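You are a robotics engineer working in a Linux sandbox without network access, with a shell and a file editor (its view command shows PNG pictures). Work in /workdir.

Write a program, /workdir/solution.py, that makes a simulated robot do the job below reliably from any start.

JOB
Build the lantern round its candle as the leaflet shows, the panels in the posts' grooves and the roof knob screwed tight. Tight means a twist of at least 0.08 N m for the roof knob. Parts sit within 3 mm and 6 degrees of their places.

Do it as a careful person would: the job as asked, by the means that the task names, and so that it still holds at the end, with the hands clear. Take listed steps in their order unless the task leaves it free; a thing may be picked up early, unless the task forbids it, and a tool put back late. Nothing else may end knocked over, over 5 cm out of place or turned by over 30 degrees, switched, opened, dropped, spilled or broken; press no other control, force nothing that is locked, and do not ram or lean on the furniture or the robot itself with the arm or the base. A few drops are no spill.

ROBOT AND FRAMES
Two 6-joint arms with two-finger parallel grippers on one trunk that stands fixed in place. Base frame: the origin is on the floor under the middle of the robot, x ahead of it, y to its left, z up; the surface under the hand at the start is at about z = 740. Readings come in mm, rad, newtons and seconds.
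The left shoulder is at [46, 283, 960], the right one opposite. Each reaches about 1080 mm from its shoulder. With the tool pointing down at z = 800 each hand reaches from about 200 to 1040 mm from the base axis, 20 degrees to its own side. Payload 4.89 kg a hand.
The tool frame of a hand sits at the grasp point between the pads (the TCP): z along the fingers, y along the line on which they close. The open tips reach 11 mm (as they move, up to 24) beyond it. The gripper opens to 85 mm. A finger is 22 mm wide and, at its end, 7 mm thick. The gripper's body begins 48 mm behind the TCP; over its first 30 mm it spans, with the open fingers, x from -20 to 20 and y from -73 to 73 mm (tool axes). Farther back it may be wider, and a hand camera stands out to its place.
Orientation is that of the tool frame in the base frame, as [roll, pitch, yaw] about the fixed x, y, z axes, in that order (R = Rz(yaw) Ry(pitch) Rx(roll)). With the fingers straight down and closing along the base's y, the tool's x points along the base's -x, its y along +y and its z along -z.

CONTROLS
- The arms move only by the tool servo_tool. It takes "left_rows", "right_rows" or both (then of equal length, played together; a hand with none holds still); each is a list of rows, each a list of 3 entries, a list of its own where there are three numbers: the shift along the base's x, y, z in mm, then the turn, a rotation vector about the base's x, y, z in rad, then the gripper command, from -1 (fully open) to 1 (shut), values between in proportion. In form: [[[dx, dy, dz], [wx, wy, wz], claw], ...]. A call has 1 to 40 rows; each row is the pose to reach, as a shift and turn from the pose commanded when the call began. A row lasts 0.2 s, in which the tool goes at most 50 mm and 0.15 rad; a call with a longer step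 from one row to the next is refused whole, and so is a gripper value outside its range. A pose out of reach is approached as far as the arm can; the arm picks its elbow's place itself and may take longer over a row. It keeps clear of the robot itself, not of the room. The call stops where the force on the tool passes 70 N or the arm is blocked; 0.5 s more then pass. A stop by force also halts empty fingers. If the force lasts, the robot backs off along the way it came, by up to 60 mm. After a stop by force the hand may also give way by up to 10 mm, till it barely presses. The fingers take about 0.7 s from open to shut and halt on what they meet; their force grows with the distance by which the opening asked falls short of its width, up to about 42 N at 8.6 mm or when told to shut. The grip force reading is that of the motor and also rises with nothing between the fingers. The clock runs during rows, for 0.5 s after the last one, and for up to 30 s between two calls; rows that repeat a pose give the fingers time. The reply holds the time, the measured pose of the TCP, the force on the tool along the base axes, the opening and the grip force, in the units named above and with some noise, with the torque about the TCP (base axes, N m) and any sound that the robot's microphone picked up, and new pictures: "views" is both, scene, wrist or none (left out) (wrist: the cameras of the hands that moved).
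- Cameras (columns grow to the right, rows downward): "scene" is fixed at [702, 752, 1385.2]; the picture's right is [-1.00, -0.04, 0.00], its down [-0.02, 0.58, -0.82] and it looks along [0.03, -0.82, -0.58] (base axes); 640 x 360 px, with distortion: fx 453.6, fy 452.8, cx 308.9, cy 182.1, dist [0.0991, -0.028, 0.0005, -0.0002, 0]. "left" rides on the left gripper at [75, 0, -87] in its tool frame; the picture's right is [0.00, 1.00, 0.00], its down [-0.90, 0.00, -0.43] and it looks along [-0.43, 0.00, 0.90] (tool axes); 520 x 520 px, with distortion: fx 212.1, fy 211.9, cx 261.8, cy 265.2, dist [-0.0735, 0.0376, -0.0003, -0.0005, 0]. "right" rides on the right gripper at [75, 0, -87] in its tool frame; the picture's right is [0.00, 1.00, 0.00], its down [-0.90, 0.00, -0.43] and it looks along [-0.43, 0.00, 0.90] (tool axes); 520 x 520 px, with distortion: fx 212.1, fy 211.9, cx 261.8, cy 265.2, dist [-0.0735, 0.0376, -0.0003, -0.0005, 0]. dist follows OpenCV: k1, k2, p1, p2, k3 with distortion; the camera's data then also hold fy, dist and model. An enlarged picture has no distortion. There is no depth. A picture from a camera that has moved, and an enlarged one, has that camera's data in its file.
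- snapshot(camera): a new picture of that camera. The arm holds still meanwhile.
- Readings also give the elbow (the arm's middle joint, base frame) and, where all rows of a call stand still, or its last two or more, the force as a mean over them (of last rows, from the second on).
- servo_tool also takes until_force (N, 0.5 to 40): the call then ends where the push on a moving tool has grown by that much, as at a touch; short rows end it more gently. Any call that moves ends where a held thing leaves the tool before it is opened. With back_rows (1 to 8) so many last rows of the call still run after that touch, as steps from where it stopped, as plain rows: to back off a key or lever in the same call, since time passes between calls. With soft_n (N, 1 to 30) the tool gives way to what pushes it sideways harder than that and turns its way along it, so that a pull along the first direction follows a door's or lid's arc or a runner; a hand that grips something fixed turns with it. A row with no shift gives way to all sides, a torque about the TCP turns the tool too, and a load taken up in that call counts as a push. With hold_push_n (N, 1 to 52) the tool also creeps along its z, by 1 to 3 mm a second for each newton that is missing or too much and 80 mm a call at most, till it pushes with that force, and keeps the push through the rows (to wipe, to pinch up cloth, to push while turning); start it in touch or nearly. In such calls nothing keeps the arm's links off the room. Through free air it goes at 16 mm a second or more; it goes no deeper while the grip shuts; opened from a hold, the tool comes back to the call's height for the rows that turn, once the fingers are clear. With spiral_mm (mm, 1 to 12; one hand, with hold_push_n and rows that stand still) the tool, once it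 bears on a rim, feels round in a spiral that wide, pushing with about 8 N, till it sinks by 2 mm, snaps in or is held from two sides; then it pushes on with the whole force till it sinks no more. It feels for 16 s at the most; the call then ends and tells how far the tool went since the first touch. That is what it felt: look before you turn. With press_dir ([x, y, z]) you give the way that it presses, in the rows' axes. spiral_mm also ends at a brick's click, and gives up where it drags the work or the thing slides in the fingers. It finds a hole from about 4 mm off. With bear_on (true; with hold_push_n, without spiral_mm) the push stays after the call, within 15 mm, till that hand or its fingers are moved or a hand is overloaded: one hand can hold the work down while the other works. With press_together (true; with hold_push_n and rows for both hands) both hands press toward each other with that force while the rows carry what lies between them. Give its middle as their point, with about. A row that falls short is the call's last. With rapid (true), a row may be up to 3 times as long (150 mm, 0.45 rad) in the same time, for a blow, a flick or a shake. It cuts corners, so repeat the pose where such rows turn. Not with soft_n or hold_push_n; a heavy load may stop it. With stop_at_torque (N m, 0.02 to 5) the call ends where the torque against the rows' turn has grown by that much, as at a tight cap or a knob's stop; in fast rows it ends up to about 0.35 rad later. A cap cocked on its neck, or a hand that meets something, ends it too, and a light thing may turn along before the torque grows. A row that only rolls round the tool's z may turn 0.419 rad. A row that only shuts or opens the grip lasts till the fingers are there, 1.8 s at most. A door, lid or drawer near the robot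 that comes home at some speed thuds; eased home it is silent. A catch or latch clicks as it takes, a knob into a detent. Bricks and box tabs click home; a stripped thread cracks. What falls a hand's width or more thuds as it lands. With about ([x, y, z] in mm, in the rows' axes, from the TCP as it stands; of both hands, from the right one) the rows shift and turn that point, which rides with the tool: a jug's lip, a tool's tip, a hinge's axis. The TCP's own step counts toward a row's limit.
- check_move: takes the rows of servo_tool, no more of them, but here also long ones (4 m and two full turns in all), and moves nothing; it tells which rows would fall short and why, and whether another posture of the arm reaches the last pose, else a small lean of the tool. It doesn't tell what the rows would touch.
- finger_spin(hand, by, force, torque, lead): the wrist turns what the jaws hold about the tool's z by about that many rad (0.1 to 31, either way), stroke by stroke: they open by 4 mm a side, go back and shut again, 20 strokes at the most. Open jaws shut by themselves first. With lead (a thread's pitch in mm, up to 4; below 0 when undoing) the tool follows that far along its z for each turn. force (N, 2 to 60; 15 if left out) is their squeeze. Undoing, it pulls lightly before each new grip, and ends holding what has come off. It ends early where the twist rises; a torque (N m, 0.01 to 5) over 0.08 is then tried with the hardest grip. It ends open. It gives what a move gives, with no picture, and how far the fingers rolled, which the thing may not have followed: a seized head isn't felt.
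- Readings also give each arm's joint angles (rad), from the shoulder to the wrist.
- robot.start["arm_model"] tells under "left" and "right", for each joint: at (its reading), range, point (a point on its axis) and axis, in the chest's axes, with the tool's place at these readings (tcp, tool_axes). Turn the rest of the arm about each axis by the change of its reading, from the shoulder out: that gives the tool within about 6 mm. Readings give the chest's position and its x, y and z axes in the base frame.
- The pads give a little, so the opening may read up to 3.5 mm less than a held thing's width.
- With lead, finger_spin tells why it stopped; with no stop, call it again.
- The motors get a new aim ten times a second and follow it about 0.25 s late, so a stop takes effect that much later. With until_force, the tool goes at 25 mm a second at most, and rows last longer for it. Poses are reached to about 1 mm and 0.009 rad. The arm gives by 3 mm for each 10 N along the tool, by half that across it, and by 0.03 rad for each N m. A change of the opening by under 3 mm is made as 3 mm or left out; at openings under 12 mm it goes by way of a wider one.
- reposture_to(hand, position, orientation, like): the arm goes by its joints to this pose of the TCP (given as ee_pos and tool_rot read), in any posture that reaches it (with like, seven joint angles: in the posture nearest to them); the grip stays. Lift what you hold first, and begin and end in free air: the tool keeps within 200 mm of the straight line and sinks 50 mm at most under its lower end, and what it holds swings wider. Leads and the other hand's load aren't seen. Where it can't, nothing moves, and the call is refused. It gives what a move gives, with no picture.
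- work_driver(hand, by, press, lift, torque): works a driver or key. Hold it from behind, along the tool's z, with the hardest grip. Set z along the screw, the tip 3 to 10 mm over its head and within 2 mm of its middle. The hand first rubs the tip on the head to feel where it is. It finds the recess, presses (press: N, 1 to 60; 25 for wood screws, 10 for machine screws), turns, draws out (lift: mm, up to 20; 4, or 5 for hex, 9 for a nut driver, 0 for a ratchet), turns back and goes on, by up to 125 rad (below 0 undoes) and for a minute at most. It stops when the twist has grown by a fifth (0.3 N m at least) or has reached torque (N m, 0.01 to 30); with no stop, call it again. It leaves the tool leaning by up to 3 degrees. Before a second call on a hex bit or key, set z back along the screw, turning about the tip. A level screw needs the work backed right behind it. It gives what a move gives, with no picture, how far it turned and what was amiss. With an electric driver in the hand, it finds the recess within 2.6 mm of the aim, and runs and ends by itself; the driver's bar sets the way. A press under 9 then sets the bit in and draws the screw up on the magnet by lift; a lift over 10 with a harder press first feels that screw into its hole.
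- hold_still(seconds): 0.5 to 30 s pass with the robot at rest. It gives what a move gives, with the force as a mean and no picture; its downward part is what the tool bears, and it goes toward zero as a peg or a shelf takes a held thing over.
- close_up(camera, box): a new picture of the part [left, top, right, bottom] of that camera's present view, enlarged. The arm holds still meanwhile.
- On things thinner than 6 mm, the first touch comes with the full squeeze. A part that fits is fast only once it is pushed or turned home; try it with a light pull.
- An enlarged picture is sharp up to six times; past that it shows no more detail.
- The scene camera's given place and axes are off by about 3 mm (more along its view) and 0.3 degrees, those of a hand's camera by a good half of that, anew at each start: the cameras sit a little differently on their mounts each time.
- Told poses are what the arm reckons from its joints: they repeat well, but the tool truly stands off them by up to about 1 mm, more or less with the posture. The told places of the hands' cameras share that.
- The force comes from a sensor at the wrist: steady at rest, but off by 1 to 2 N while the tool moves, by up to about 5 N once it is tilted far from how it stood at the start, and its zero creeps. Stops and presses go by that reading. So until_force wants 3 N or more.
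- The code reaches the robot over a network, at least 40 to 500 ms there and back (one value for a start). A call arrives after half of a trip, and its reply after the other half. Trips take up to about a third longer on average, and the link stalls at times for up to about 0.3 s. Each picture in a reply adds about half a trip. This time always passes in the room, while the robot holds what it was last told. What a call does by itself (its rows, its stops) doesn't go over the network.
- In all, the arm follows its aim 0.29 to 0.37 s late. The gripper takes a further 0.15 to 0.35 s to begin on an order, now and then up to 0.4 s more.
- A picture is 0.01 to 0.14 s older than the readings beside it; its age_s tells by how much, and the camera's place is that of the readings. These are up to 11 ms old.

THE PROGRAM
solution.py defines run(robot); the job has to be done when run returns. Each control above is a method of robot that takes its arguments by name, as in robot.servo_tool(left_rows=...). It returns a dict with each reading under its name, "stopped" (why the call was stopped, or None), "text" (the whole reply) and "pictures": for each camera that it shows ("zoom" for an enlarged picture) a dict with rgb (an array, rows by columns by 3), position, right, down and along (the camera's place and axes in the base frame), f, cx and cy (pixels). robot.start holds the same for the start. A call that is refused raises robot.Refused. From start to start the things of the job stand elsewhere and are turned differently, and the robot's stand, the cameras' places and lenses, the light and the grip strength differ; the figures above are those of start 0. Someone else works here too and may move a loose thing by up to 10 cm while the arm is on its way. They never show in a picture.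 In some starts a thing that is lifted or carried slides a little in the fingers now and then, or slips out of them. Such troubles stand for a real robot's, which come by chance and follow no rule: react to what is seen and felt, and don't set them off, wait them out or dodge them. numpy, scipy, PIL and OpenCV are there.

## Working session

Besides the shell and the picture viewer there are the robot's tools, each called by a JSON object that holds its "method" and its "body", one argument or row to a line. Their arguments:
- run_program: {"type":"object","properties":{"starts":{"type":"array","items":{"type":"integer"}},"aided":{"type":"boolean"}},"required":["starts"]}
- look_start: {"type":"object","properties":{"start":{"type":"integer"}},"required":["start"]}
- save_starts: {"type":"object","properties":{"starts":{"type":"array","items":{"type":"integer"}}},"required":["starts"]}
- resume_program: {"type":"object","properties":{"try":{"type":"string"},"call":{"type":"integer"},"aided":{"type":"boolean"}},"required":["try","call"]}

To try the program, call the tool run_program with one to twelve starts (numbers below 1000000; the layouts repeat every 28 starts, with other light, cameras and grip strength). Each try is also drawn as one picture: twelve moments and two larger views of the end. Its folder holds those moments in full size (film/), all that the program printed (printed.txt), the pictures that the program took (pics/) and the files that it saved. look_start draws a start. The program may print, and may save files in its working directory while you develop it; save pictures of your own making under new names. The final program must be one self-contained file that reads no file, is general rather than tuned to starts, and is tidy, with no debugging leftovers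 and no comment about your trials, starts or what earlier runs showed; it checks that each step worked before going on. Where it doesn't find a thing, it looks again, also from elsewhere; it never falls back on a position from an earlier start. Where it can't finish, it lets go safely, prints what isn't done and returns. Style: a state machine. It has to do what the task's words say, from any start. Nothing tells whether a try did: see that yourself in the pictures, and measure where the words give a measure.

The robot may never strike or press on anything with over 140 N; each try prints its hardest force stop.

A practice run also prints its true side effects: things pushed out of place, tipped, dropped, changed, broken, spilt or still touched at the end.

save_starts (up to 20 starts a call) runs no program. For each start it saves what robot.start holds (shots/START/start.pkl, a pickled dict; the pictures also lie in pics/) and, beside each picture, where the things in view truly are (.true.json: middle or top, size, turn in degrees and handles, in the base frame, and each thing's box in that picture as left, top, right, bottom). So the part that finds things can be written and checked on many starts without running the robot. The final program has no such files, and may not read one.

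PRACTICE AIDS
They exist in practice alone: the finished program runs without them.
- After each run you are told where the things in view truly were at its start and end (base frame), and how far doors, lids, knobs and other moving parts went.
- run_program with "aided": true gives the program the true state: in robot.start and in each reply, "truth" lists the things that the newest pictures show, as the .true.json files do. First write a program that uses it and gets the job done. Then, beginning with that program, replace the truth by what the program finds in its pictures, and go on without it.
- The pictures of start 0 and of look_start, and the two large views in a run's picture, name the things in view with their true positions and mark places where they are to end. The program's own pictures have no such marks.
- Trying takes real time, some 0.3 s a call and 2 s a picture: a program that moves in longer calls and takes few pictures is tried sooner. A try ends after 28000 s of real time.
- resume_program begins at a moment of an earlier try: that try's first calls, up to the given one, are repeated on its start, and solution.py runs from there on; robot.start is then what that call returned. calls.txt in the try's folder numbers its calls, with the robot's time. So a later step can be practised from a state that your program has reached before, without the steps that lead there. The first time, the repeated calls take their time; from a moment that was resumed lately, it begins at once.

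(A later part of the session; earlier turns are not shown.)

View /workdir/pics/all_scene.png

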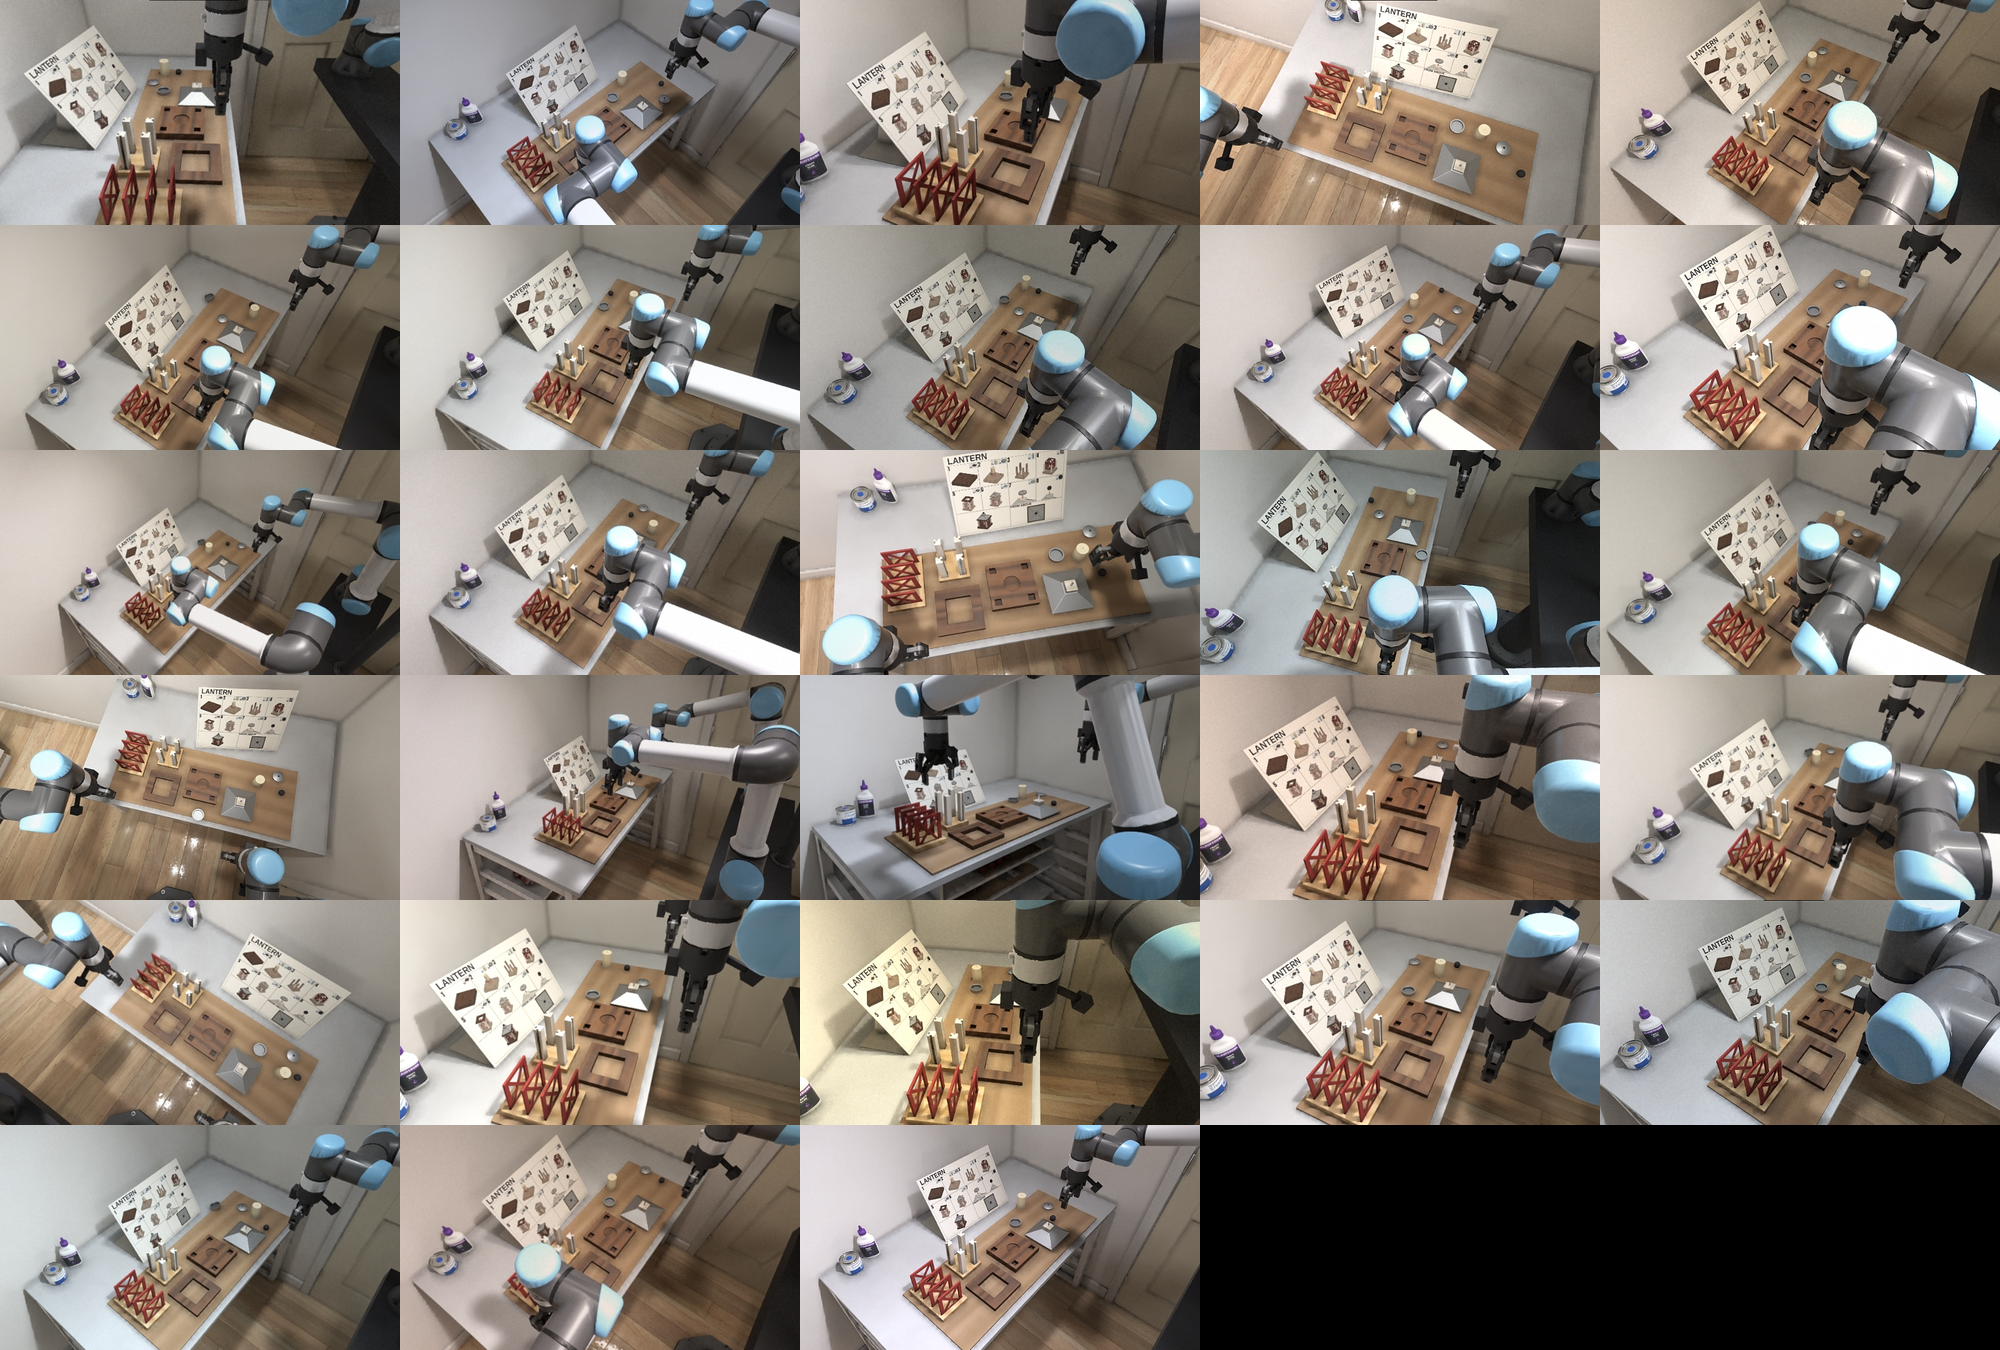

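View /workdir/pics/all_right.png

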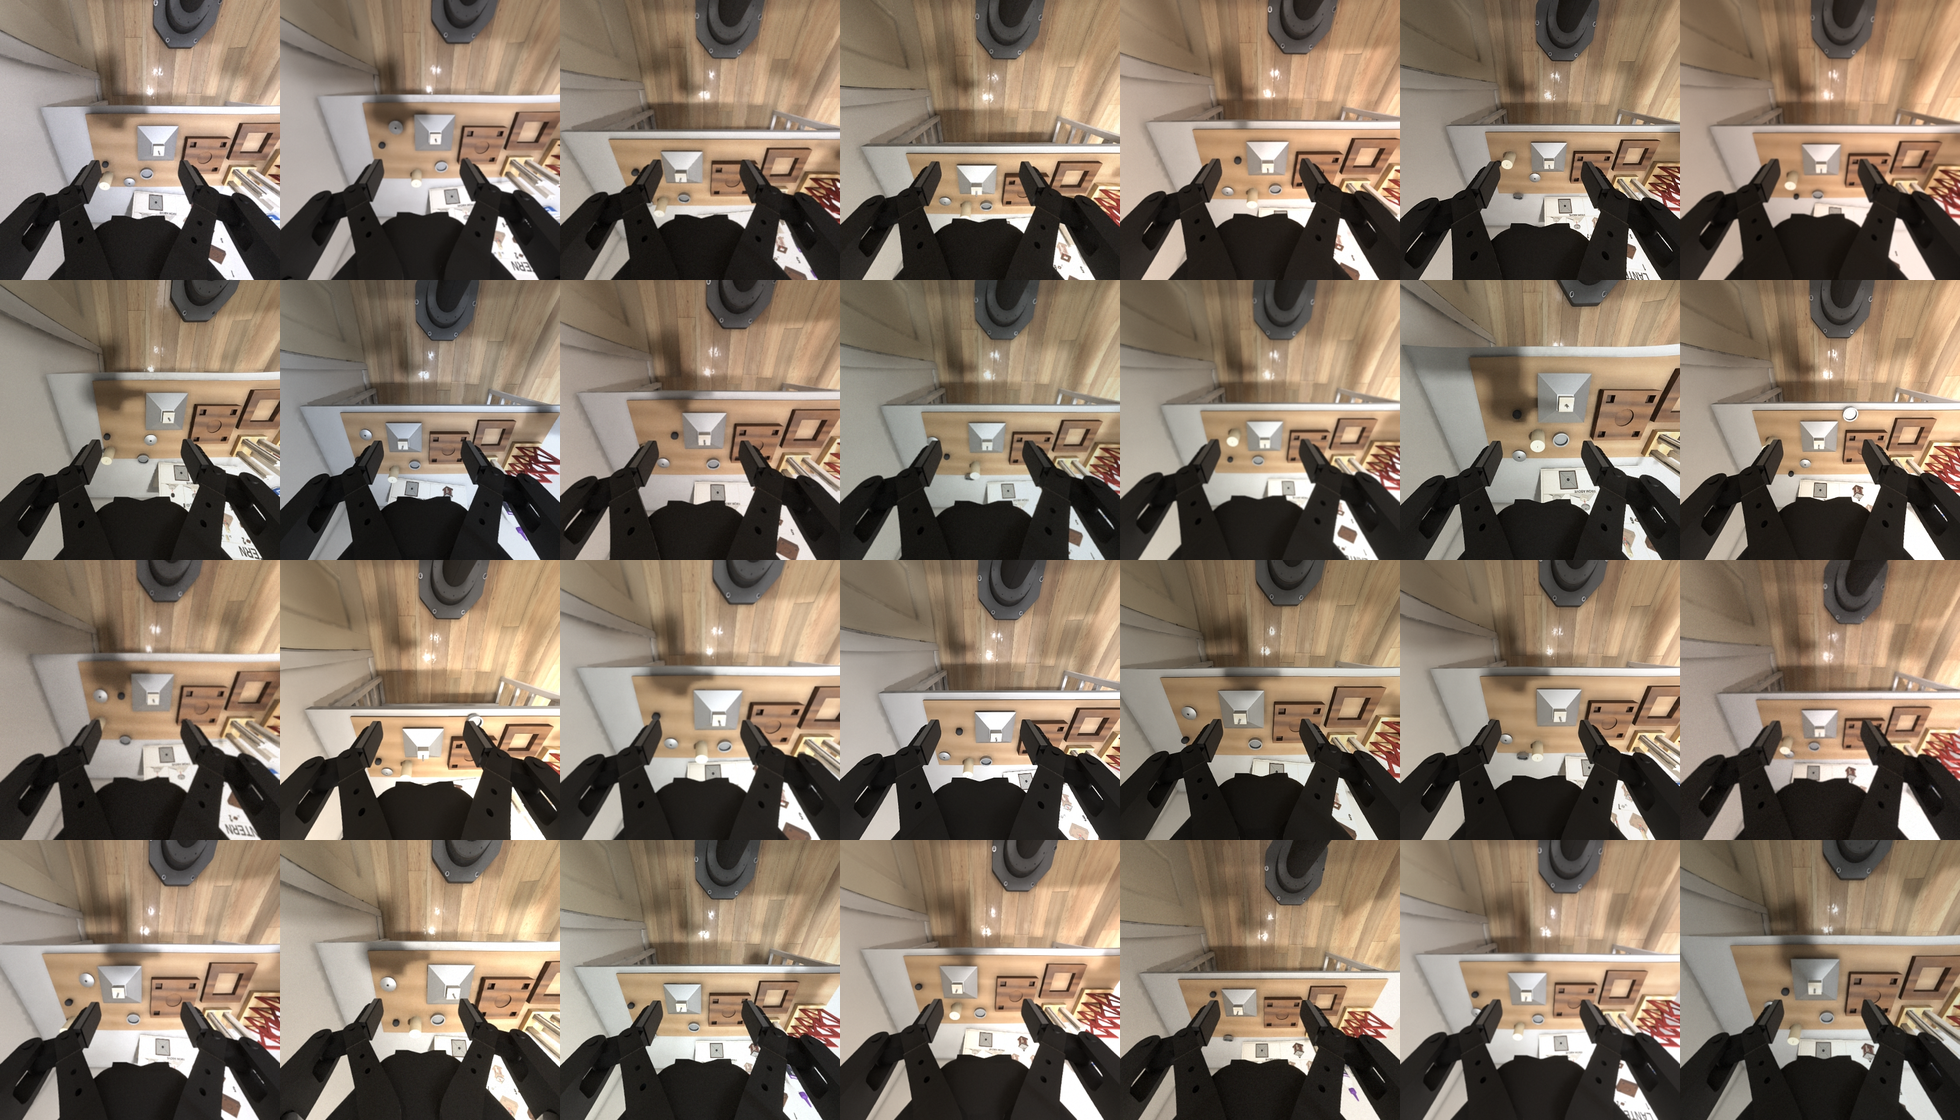

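```bash
cd /workdir; cat > solution.py <<'E'
import numpy as np
from PIL import Image
def run(robot):
    boxes={'all':[220,0,440,150],'a':[230,10,330,80],'b':[330,10,430,80],'c':[230,70,330,140],'d':[330,70,430,140],
      'posts':[200,120,290,215],'pan':[110,150,220,265],'base':[280,165,400,270],'frame':[200,205,310,310],'roof':[380,185,490,290],'small':[385,115,500,215]}
    for n,b in boxes.items():
        r=robot.close_up(camera='scene',box=b)
        p=r['pictures']['zoom']
        print(n,{k:(v if k!='rgb' else v.shape) for k,v in p.items()}, r['time_s'])
        Image.fromarray(p['rgb']).save(f'z_{n}.png')
    print(r['text'])
E
```

```text
(no output)
```

{"method": "run_program", "body": {
  "starts": [12]
}}

```text
start 12: the program crashed; ended at 0 s after 1 calls; force stops 0; side effects: none; picture: runs/004_start12/film.png
truly, at the start (base frame, mm): candle dish middle [865.0, -251.0, 757.0], turned -3.0 degrees; pillar candle middle [849.0, -330.0, 787.0], turned 88.0 degrees; corner post middle [852.0, 163.0, 823.0], turned -90.0 degrees; crossed panel middle [770.0, 300.0, 810.0], turned -90.0 degrees; corner post middle [852.0, 97.0, 823.0], turned -180.0 degrees; crossed panel middle [820.0, 300.0, 810.0], turned -90.0 degrees; corner post middle [918.0, 163.0, 823.0], turned 0.0 degrees; crossed panel middle [870.0, 300.0, 810.0], turned -90.0 degrees; corner post middle [918.0, 97.0, 823.0], turned -90.0 degrees; crossed panel middle [920.0, 300.0, 810.0], turned -90.0 degrees; top frame middle [718.0, 127.0, 758.0], turned -90.0 degrees; lantern roof middle [725.0, -255.0, 792.0], turned -90.0 degrees; cupola dome middle [943.0, -403.0, 756.0], turned -10.0 degrees; roof knob middle [770.0, -394.0, 762.0], turned 29.0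 degrees; lantern base middle [775.0, -65.0, 764.0], turned -90.0 degrees; lantern work board middle [785.0, -65.0, 754.0], turned -90.0 degrees
truly, at the end (base frame, mm): candle dish middle [865.0, -251.0, 757.0], turned -3.0 degrees; pillar candle middle [849.0, -330.0, 787.0], turned 88.0 degrees; corner post middle [852.0, 163.0, 823.0], turned -90.0 degrees; crossed panel middle [770.0, 300.0, 810.0], turned -90.0 degrees; corner post middle [852.0, 97.0, 823.0], turned -180.0 degrees; crossed panel middle [820.0, 300.0, 810.0], turned -90.0 degrees; corner post middle [918.0, 163.0, 823.0], turned 0.0 degrees; crossed panel middle [870.0, 300.0, 810.0], turned -90.0 degrees; corner post middle [918.0, 97.0, 823.0], turned -90.0 degrees; crossed panel middle [920.0, 300.0, 810.0], turned -90.0 degrees; top frame middle [718.0, 127.0, 758.0], turned -90.0 degrees; lantern roof middle [725.0, -255.0, 792.0], turned -90.0 degrees; cupola dome middle [943.0, -403.0, 756.0], turned -10.0 degrees; roof knob middle [770.0, -394.0, 762.0], turned 29.0 degrees; lantern base middle [775.0, -65.0, 764.0], turned -90.0 degrees; lantern work board middle [785.0, -65.0, 754.0], turned -90.0 degrees
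Traceback (most recent call last):
  File "solution.py", line 9, in run
    print(n,{k:(v if k!='rgb' else v.shape) for k,v in p.items()}, r['time_s'])
                                                                   ~^^^^^^^^^^
KeyError: 'time_s'
```

{"method": "run_program", "body": {
  "starts": [12]
}}

```text
start 12: the program ran to its end; ended at 4 s after 11 calls; force stops 0; side effects: none; picture: runs/005_start12/film.png
truly, at the start (base frame, mm): candle dish middle [865.0, -251.0, 757.0], turned -3.0 degrees; pillar candle middle [849.0, -330.0, 787.0], turned 88.0 degrees; corner post middle [852.0, 163.0, 823.0], turned -90.0 degrees; crossed panel middle [770.0, 300.0, 810.0], turned -90.0 degrees; corner post middle [852.0, 97.0, 823.0], turned -180.0 degrees; crossed panel middle [820.0, 300.0, 810.0], turned -90.0 degrees; corner post middle [918.0, 163.0, 823.0], turned 0.0 degrees; crossed panel middle [870.0, 300.0, 810.0], turned -90.0 degrees; corner post middle [918.0, 97.0, 823.0], turned -90.0 degrees; crossed panel middle [920.0, 300.0, 810.0], turned -90.0 degrees; top frame middle [718.0, 127.0, 758.0], turned -90.0 degrees; lantern roof middle [725.0, -255.0, 792.0], turned -90.0 degrees; cupola dome middle [943.0, -403.0, 756.0], turned -10.0 degrees; roof knob middle [770.0, -394.0, 762.0], turned 29.0 degrees; lantern base middle [775.0, -65.0, 764.0], turned -90.0 degrees; lantern work board middle [785.0, -65.0, 754.0], turned -90.0 degrees
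truly, at the end (base frame, mm): candle dish middle [865.0, -251.0, 757.0], turned -3.0 degrees; pillar candle middle [849.0, -330.0, 787.0], turned 88.0 degrees; corner post middle [852.0, 163.0, 823.0], turned -90.0 degrees; crossed panel middle [770.0, 300.0, 810.0], turned -90.0 degrees; corner post middle [852.0, 97.0, 823.0], turned -180.0 degrees; crossed panel middle [820.0, 300.0, 810.0], turned -90.0 degrees; corner post middle [918.0, 163.0, 823.0], turned 0.0 degrees; crossed panel middle [870.0, 300.0, 810.0], turned -90.0 degrees; corner post middle [918.0, 97.0, 823.0], turned -90.0 degrees; crossed panel middle [920.0, 300.0, 810.0], turned -90.0 degrees; top frame middle [718.0, 127.0, 758.0], turned -90.0 degrees; lantern roof middle [725.0, -255.0, 792.0], turned -90.0 degrees; cupola dome middle [943.0, -403.0, 756.0], turned -10.0 degrees; roof knob middle [770.0, -394.0, 762.0], turned 29.0 degrees; lantern base middle [775.0, -65.0, 764.0], turned -90.0 degrees; lantern work board middle [785.0, -65.0, 754.0], turned -90.0 degrees
imes; it has an f, cx and cy of its own', 'pictures']
d {'position': array([ 428.8,   66. , 1765.1]), 'right': array([-0.1658, -0.9862,  0.    ]), 'down': array([-0.9002,  0.1513, -0.4084]), 'along': array([ 0.4028, -0.0677, -0.9128]), 'f': 2457.6, 'cx': -42.7, 'cy': 573.4, 'age_s': 0.128, 'rgb': (358, 640, 3)} ['stopped', 'text', '5.13 times; it has an f, cx and cy of its own', 'pictures']
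posts {'position': array([ 428.8,   66. , 1765.1]), 'right': array([-0.1658, -0.9862,  0.    ]), 'down': array([-0.9002,  0.1513, -0.4084]), 'along': array([ 0.4028, -0.0677, -0.9128]), 'f': 1806.6, 'cx': 559.8, 'cy': 234.1, 'age_s': 0.123, 'rgb': (358, 640, 3)} ['stopped', 'text', '3.77 times; it has an f, cx and cy of its own', 'pictures']
pan {'position': array([ 428.8,   66. , 1765.1]), 'right': array([-0.1658, -0.9862,  0.    ]), 'down': array([-0.9002,  0.1513, -0.4084]), 'along': array([ 0.4028, -0.0677, -0.9128]), 'f': 1498.9, 'cx': 764.3, 'cy': 100.2, 'age_s': 0.117, 'rgb': (358, 640, 3)} ['stopped', 'text', '3.13 times; it has an f, cx and cy of its own', 'pictures']
base {'position': array([ 428.8,   66. , 1765.1]), 'right': array([-0.1658, -0.9862,  0.    ]), 'down': array([-0.9002,  0.1513, -0.4084]), 'along': array([ 0.4028, -0.0677, -0.9128]), 'f': 1636.5, 'cx': 214.1, 'cy': 58.5, 'age_s': 0.101, 'rgb': (358, 640, 3)} ['stopped', 'text', '3.42 times; it has an f, cx and cy of its own', 'pictures']
frame {'position': array([ 428.8,   66. , 1765.1]), 'right': array([-0.1658, -0.9862,  0.    ]), 'down': array([-0.9002,  0.1513, -0.4084]), 'along': array([ 0.4028, -0.0677, -0.9128]), 'f': 1644.1, 'cx': 504.0, 'cy': -78.4, 'age_s': 0.106, 'rgb': (358, 640, 3)} ['stopped', 'text', '3.43 times; it has an f, cx and cy of its own', 'pictures']
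roof {'position': array([ 428.8,   66. , 1765.1]), 'right': array([-0.1658, -0.9862,  0.    ]), 'down': array([-0.9002,  0.1513, -0.4084]), 'along': array([ 0.4028, -0.0677, -0.9128]), 'f': 1642.8, 'cx': -107.8, 'cy': -9.8, 'age_s': 0.123, 'rgb': (358, 640, 3)} ['stopped', 'text', '3.43 times; it has an f, cx and cy of its own', 'pictures']
small {'position': array([ 428.8,   66. , 1765.1]), 'right': array([-0.1658, -0.9862,  0.    ]), 'down': array([-0.9002,  0.1513, -0.4084]), 'along': array([ 0.4028, -0.0677, -0.9128]), 'f': 1720.1, 'cx': -154.7, 'cy': 240.3, 'age_s': 0.105, 'rgb': (358, 640, 3)} ['stopped', 'text', '3.59 times; it has an f, cx and cy of its own', 'pictures']
3.59 times; it has an f, cx and cy of its own
```

```bash
cd /workdir/runs/005_start12; ls . pics; python3 - <<'E'
from PIL import Image
W=Image.new('RGB',(1280*3//2,716*3//2))
for i,n in enumerate('abcd'):
    W.paste(Image.open(f'z_{n}.png').resize((960,537),Image.LANCZOS),((i%2)*960,(i//2)*537))
W.save('/workdir/pics/leaf.png')
W=Image.new('RGB',(1920,716))
for i,n in enumerate(['posts','pan','base','frame','roof','small']):
    W.paste(Image.open(f'z_{n}.png'),((i%3)*640,(i//3)*358))
W.save('/workdir/pics/parts.png')
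E
```

```text
.:
calls.txt
film
film.png
pics
printed.txt
solution.py
z_a.png
z_all.png
z_b.png
z_base.png
z_c.png
z_d.png
z_frame.png
z_pan.png
z_posts.png
z_roof.png
z_small.png

pics:
000_left.json
000_left.png
000_right.json
000_right.png
000_scene.json
000_scene.png
001_zoom.json
001_zoom.png
002_zoom.json
002_zoom.png
003_zoom.json
003_zoom.png
004_zoom.json
004_zoom.png
005_zoom.json
005_zoom.png
006_zoom.json
006_zoom.png
007_zoom.json
007_zoom.png
008_zoom.json
008_zoom.png
009_zoom.json
009_zoom.png
010_zoom.json
010_zoom.png
011_zoom.json
011_zoom.png
```

View /workdir/pics/leaf.png

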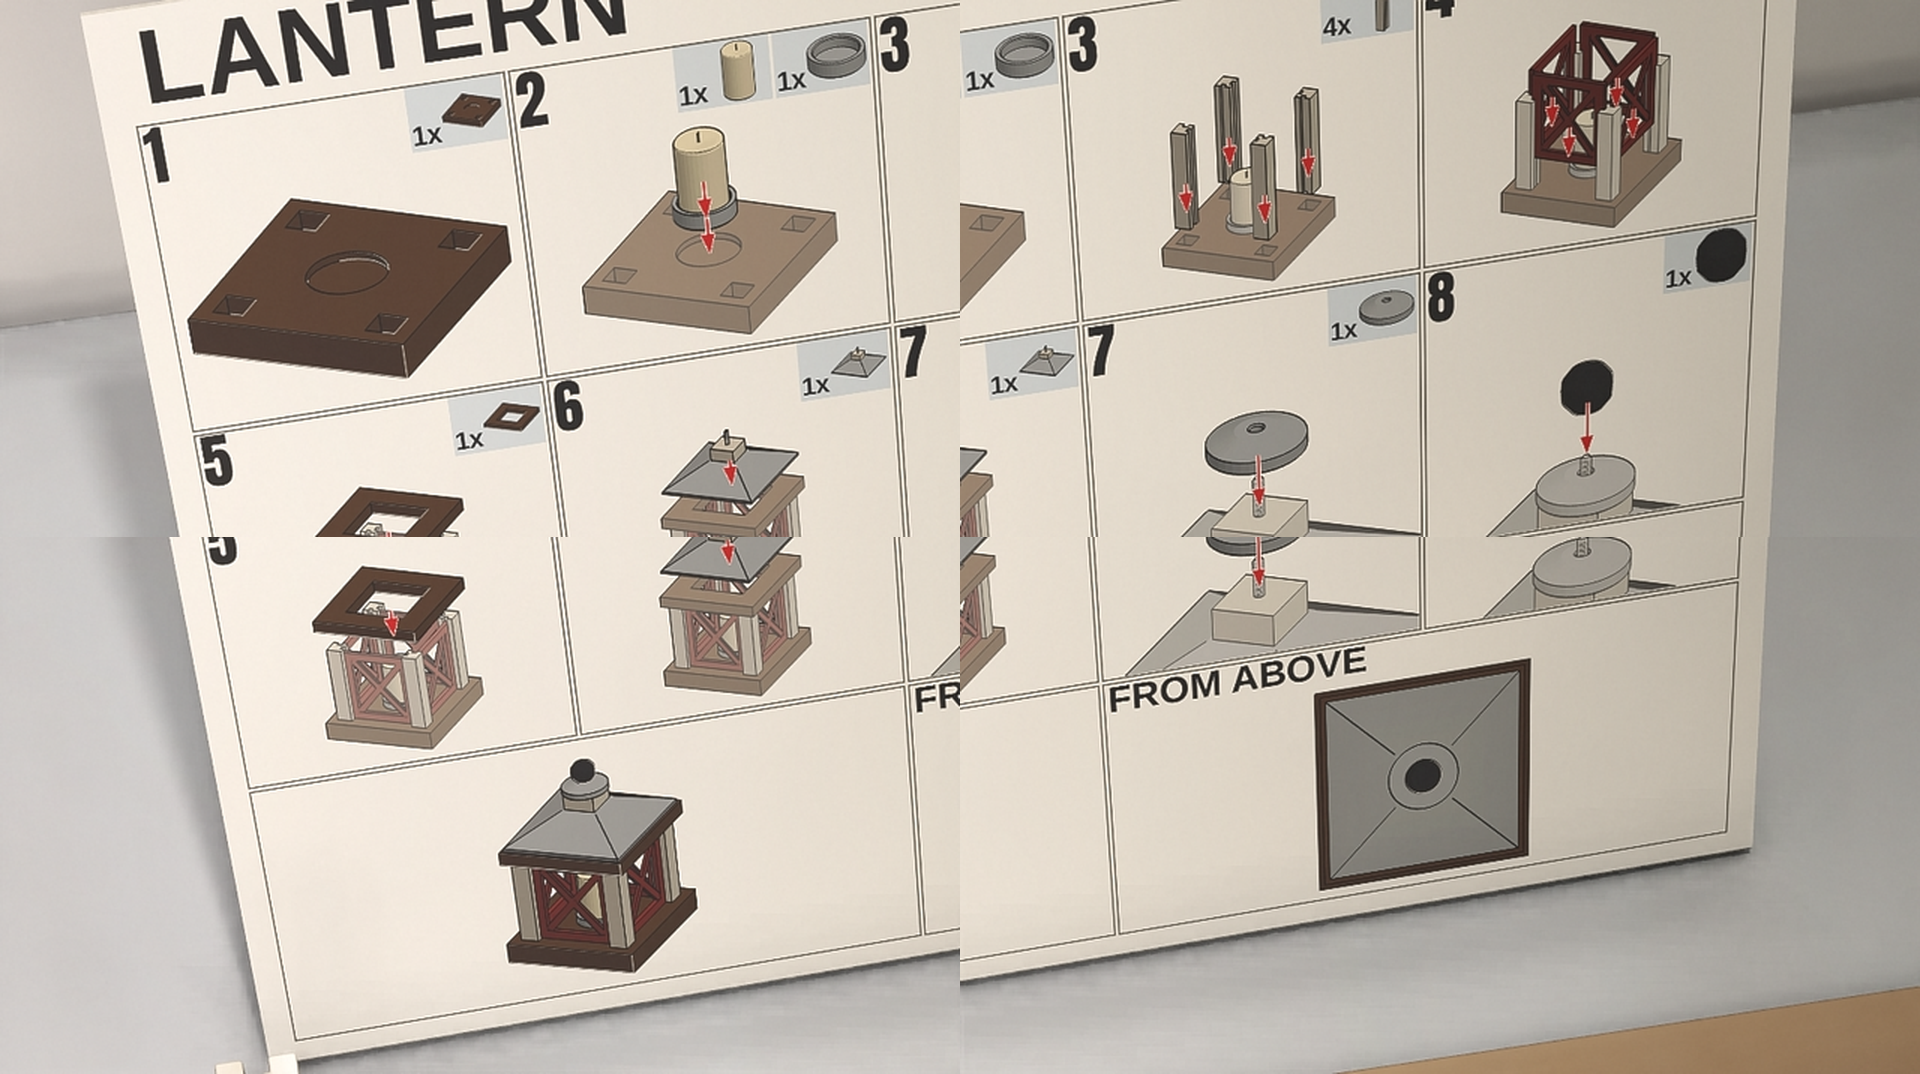

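View /workdir/pics/parts.png

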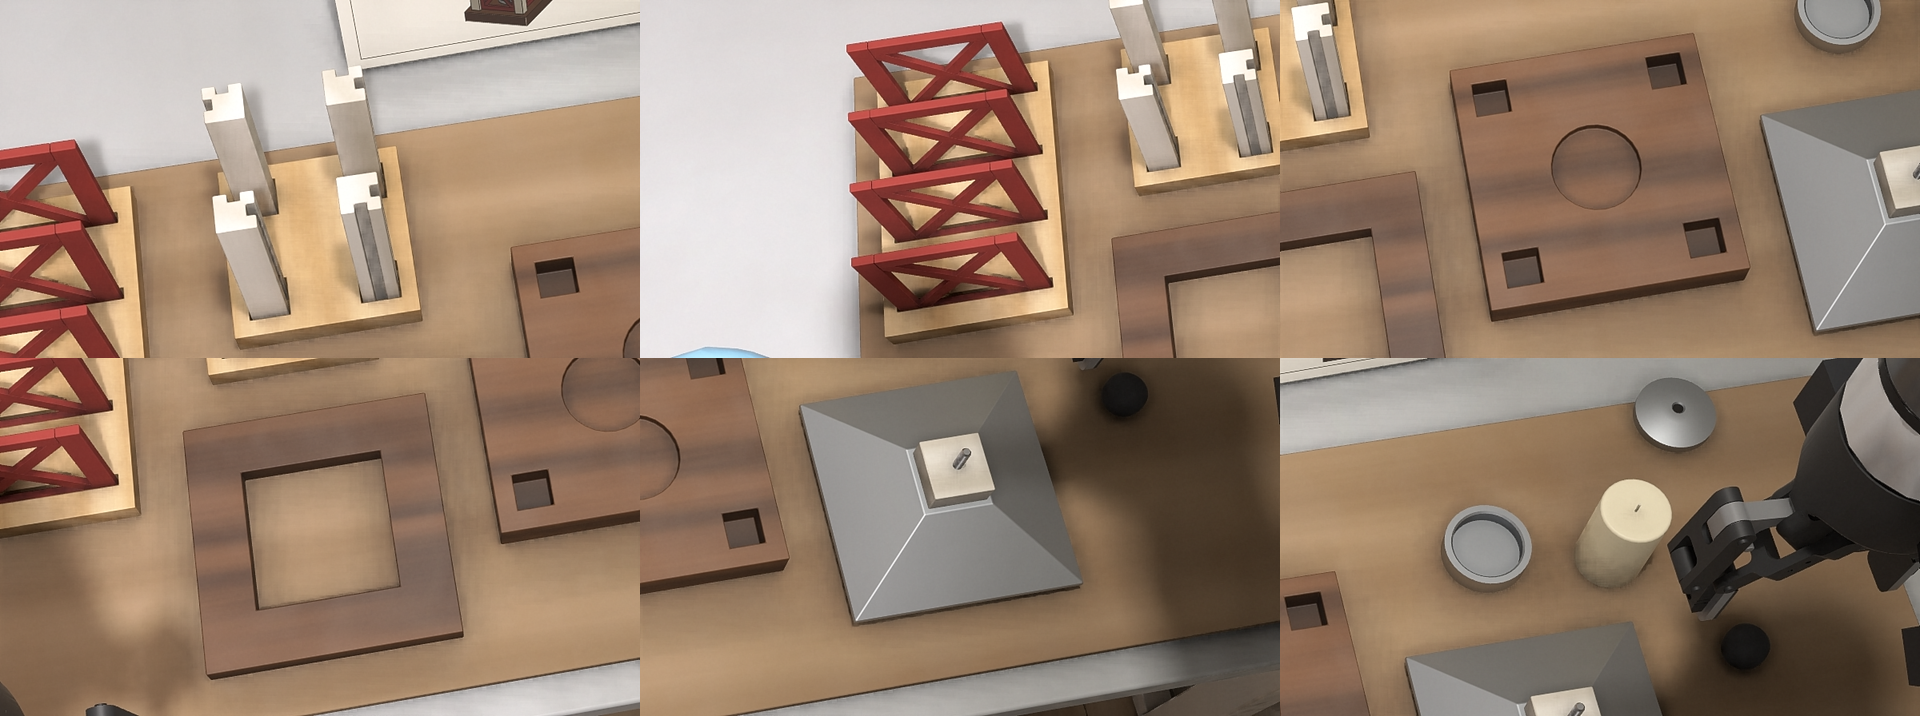

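View /workdir/runs/005_start12/film.png

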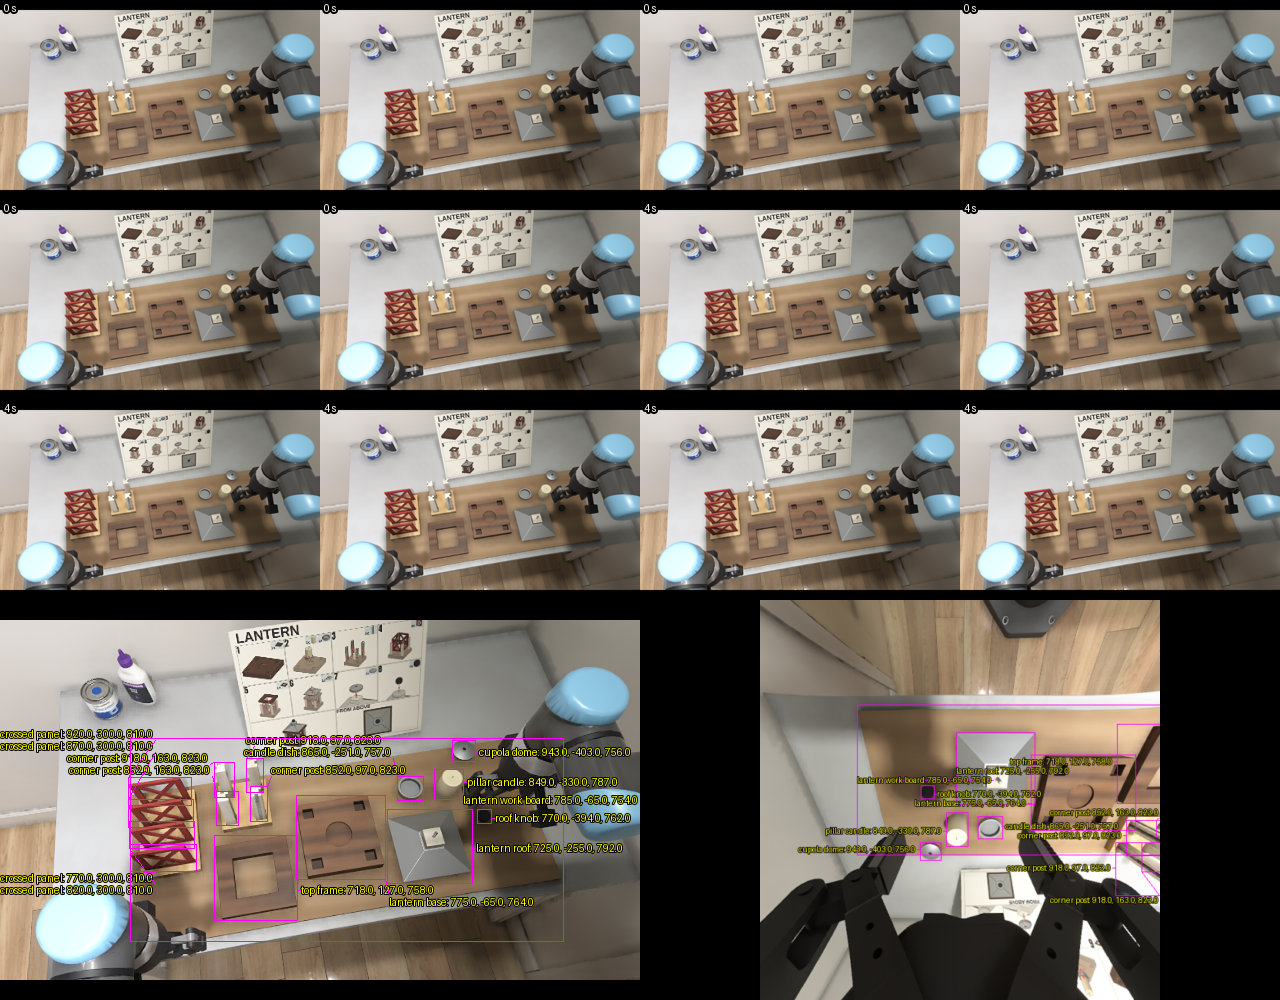

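```bash
mkdir -p /workdir/dev && cd /workdir/dev; python3 - <<'E'
import pickle,numpy as np
np.set_printoptions(precision=2,suppress=True,linewidth=150)
from scipy.spatial.transform import Rotation as Ro
for s in [0,1,3,7]:
    st=pickle.load(open(f'../shots/{s}/start.pkl','rb'))
    for h in ['left','right']:
        m=st['arm_model'][h]
        idx=[0,1,3,4,5,6]
        P=np.array(m['point'])[idx];A=np.array(m['axis'])[idx];q=np.array(m['at'])[idx]
        tcp=np.array(m['tcp']);T=np.array(m['tool_axes']).T
        # zero config
        pts=P.copy();ax=A.copy()
        for i in range(6):
            R=Ro.from_rotvec(-q[i]*ax[i]/np.linalg.norm(ax[i])).as_matrix()
            o=pts[i].copy()
            pts[i+1:]=(pts[i+1:]-o)@R.T+o; ax[i+1:]=ax[i+1:]@R.T; tcp=R@(tcp-o)+o; T=R@T
        if s in(0,7):
            print(s,h,st['chest position']);print(np.c_[pts,ax]);print(tcp);print(T)
E
```

```text
0 left [0.1, -0.1, 960.1]
[[ 60.   420.     0.     0.     0.    -1.  ]
 [ 60.04 282.04   0.     0.     1.     0.  ]
 [ 60.01 413.04 424.96   0.     1.    -0.  ]
 [ 60.03 412.98 817.04  -0.    -1.    -0.  ]
 [ 60.01 285.97 817.04   1.    -0.    -0.  ]
 [160.04 186.04 817.    -0.     1.    -0.  ]]
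[160.03  43.94 816.93]
[[-1. -0.  0.]
 [-0. -0. -1.]
 [ 0. -1.  0.]]
0 right [0.1, -0.1, 960.1]
[[  60.   -420.      0.      0.      0.      1.  ]
 [  59.98 -281.98    0.      0.      1.      0.  ]
 [  60.04 -412.97  425.      0.      1.      0.  ]
 [  60.1  -412.98  817.     -0.     -1.      0.  ]
 [  60.1  -285.98  817.     -1.      0.      0.  ]
 [ 160.06 -185.98  816.98    0.      1.     -0.  ]]
[160.07 -43.98 816.91]
[[-1.  0.  0.]
 [ 0.  0.  1.]
 [ 0.  1. -0.]]
7 left [-0.2, -0.0, 960.3]
[[ 60.   420.     0.     0.     0.    -1.  ]
 [ 60.03 281.98   0.    -0.     1.     0.  ]
 [ 60.05 412.97 425.    -0.     1.    -0.  ]
 [ 60.08 412.98 816.99   0.    -1.     0.  ]
 [ 60.1  285.97 816.99   1.     0.     0.  ]
 [160.08 186.06 817.    -0.     1.    -0.  ]]
[160.07  43.96 817.05]
[[-1.  0.  0.]
 [-0. -0. -1.]
 [-0. -1.  0.]]
7 right [-0.2, -0.0, 960.3]
[[  60.   -420.      0.      0.      0.      1.  ]
 [  60.   -282.01    0.      0.      1.      0.  ]
 [  60.06 -413.    425.05    0.      1.     -0.  ]
 [  60.1  -413.04  816.99   -0.     -1.      0.  ]
 [  60.09 -286.07  816.99   -1.      0.      0.  ]
 [ 160.1  -186.04  817.02   -0.      1.      0.  ]]
[160.13 -43.94 817.06]
[[-1.  0. -0.]
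 [-0. -0.  1.]
 [ 0.  1.  0.]]
```

```bash
cd /workdir/dev; cat > kin.py <<'E'
import numpy as np
from scipy.spatial.transform import Rotation as Ro
DOWN=np.diag([-1.,1,-1])
def rz(a): return Ro.from_rotvec([0,0,a]).as_matrix()
def tool(yaw,lean): return rz(yaw)@DOWN@Ro.from_rotvec([0,-lean,0]).as_matrix()
def margin(s,p,R):
    W=np.array(p)-242*R[:,2]-[60,420*s,960]
    phi=np.arctan2(W[1],W[0])+s*np.arcsin(134/np.hypot(W[0],W[1]))
    e=np.array([np.cos(phi),np.sin(phi),0]);n=np.array([-e[1],e[0],0])
    u=np.cross(R[:,2],n);u/=np.linalg.norm(u)
    V=W-100*u
    return 817-np.hypot(V@e,V[2])
if __name__=='__main__':
    print(tool(0,0.3)[:,2], tool(np.pi/2,0.3)[:,2])
    L=[0,10,20,30,40,50]
    for name,(bx,by) in dict(A=(775,-65),B=(825,-15),C=(775,35),D=(775,-165)).items():
        print('==',name)
        def show(t,s,p,yaw):
            print(f'{t:22s}',p,'yaw',yaw,' '.join(f'{margin(s,p,tool(np.radians(yaw),np.radians(l))):5.0f}' for l in L))
        show('L far post',1,(bx+143,by+162,900),0)
        show('L far post',1,(bx+143,by+162,900),-90)
        show('L far socket',1,(bx+57,by-57,920),0)
        show('L far socket',1,(bx+57,by-57,920),-90)
        show('R far post',-1,(bx+143,by+228,900),0)
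        show('R far socket',-1,(bx+57,by+57,920),0)
        show('L far panel',1,(bx+145,by+365,890),90)
        show('L far panel',1,(bx+145,by+365,890),-90)
        show('L panel +x hi',1,(bx+57,by,1020),-90)
        show('L panel -x hi',1,(bx-57,by,1020),-90)
        show('L panel -y hi',1,(bx,by-57,1020),0)
        show('L panel +y hi',1,(bx,by+57,1020),0)
        show('L frame',1,(bx,by+61,930),0)
        show('R knob hi',-1,(bx,by,1030),0)
        show('L knob hi',1,(bx,by,1030),0)
E
python3 kin.py
```

```text
[ 0.29552021  0.         -0.95533649] [ 6.56186675e-17  2.95520207e-01 -9.55336489e-01]
== A
L far post             (918, 97, 900) yaw 0   -10    32    70   104   130   148
L far post             (918, 97, 900) yaw -90   -10     5    19    32    43    52
L far socket           (832, -122, 920) yaw 0   -41    -4    30    60    83    99
L far socket           (832, -122, 920) yaw -90   -41   -15     9    32    51    68
R far post             (918, 163, 900) yaw 0  -129   -93   -59   -30    -7     7
R far socket           (832, -8, 920) yaw 0    26    66   103   135   162   179
L far panel            (920, 300, 890) yaw 90    40    34    27    20    13     5
L far panel            (920, 300, 890) yaw -90    40    45    49    53    54    53
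L panel +x hi          (832, -65, 1020) yaw -90   -40   -16     8    31    52    72
L panel -x hi          (718, -65, 1020) yaw -90    49    75   102   128   152   175
L panel -y hi          (775, -122, 1020) yaw 0   -26    11    46    79   106   127
L panel +y hi          (775, -8, 1020) yaw 0    34    74   112   148   178   201
L frame                (775, -4, 930) yaw 0    66   105   142   174   200   218
R knob hi              (775, -65, 1030) yaw 0    63   104   145   182   215   240
L knob hi              (775, -65, 1030) yaw 0     1    40    77   111   141   163
== B
L far post             (968, 147, 900) yaw 0   -41     1    41    75   102   121
L far post             (968, 147, 900) yaw -90   -41   -29   -18    -7     1     8
L far socket           (882, -72, 920) yaw 0   -55   -17    19    50    75    91
L far socket           (882, -72, 920) yaw -90   -55   -33   -11     9    27    42
R far post             (968, 213, 900) yaw 0  -198  -162  -129  -100   -78   -64
R far socket           (882, 42, 920) yaw 0   -40    -1    35    67    92   109
L far panel            (970, 350, 890) yaw 90    -4    -7   -11   -16   -20   -26
L far panel            (970, 350, 890) yaw -90    -4    -1     0     1    -0    -3
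L panel +x hi          (882, -15, 1020) yaw -90   -57   -36   -15     5    24    41
L panel -x hi          (768, -15, 1020) yaw -90    36    60    83   106   127   147
L panel -y hi          (825, -72, 1020) yaw 0   -38     1    38    72   101   123
L panel +y hi          (825, 42, 1020) yaw 0    15    57    97   133   165   189
L frame                (825, 46, 930) yaw 0    46    87   125   159   186   205
R knob hi              (825, -15, 1030) yaw 0    -0    41    80   117   148   172
L knob hi              (825, -15, 1030) yaw 0   -14    27    65   101   132   155
== C
L far post             (918, 197, 900) yaw 0    20    63   103   138   166   185
L far post             (918, 197, 900) yaw -90    20    30    40    48    55    60
L far socket           (832, -22, 920) yaw 0    12    51    87   119   145   162
L far socket           (832, -22, 920) yaw -90    12    34    55    74    92   106
R far post             (918, 263, 900) yaw 0  -188  -154  -122   -95   -73   -60
R far socket           (832, 92, 920) yaw 0   -24    13    48    78   103   119
L far panel            (920, 400, 890) yaw 90    48    47    45    43    40    37
L far panel            (920, 400, 890) yaw -90    48    48    47    45    41    35
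L panel +x hi          (832, 35, 1020) yaw -90     6    26    46    65    84   100
L panel -x hi          (718, 35, 1020) yaw -90   100   122   145   167   188   207
L panel -y hi          (775, -22, 1020) yaw 0    27    67   105   140   170   193
L panel +y hi          (775, 92, 1020) yaw 0    77   120   161   198   231   257
L frame                (775, 96, 930) yaw 0   111   153   192   227   255   275
R knob hi              (775, 35, 1030) yaw 0    17    56    94   129   159   182
L knob hi              (775, 35, 1030) yaw 0    50    91   130   167   199   224
== D
L far post             (918, -3, 900) yaw 0   -50   -10    27    59    84   101
L far post             (918, -3, 900) yaw -90   -50   -30   -12     5    20    32
L far socket           (832, -222, 920) yaw 0  -101   -66   -34    -7    15    30
L far socket           (832, -222, 920) yaw -90  -101   -72   -45   -20     1    18
R far post             (918, 63, 900) yaw 0   -77   -39    -3    28    52    68
R far socket           (832, -108, 920) yaw 0    67   109   149   183   211   231
L far panel            (920, 200, 890) yaw 90    21    10    -2   -13   -25   -38
L far panel            (920, 200, 890) yaw -90    21    31    40    49    55    59
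L panel +x hi          (832, -165, 1020) yaw -90   -94   -67   -40   -14    10    31
L panel -x hi          (718, -165, 1020) yaw -90   -10    20    49    78   105   128
L panel -y hi          (775, -222, 1020) yaw 0   -87   -52   -19    11    36    55
L panel +y hi          (775, -108, 1020) yaw 0   -18    19    55    88   116   137
L frame                (775, -104, 930) yaw 0    12    49    83   113   137   153
R knob hi              (775, -165, 1030) yaw 0    99   142   185   225   260   288
L knob hi              (775, -165, 1030) yaw 0   -55   -19    16    47    74    95
```

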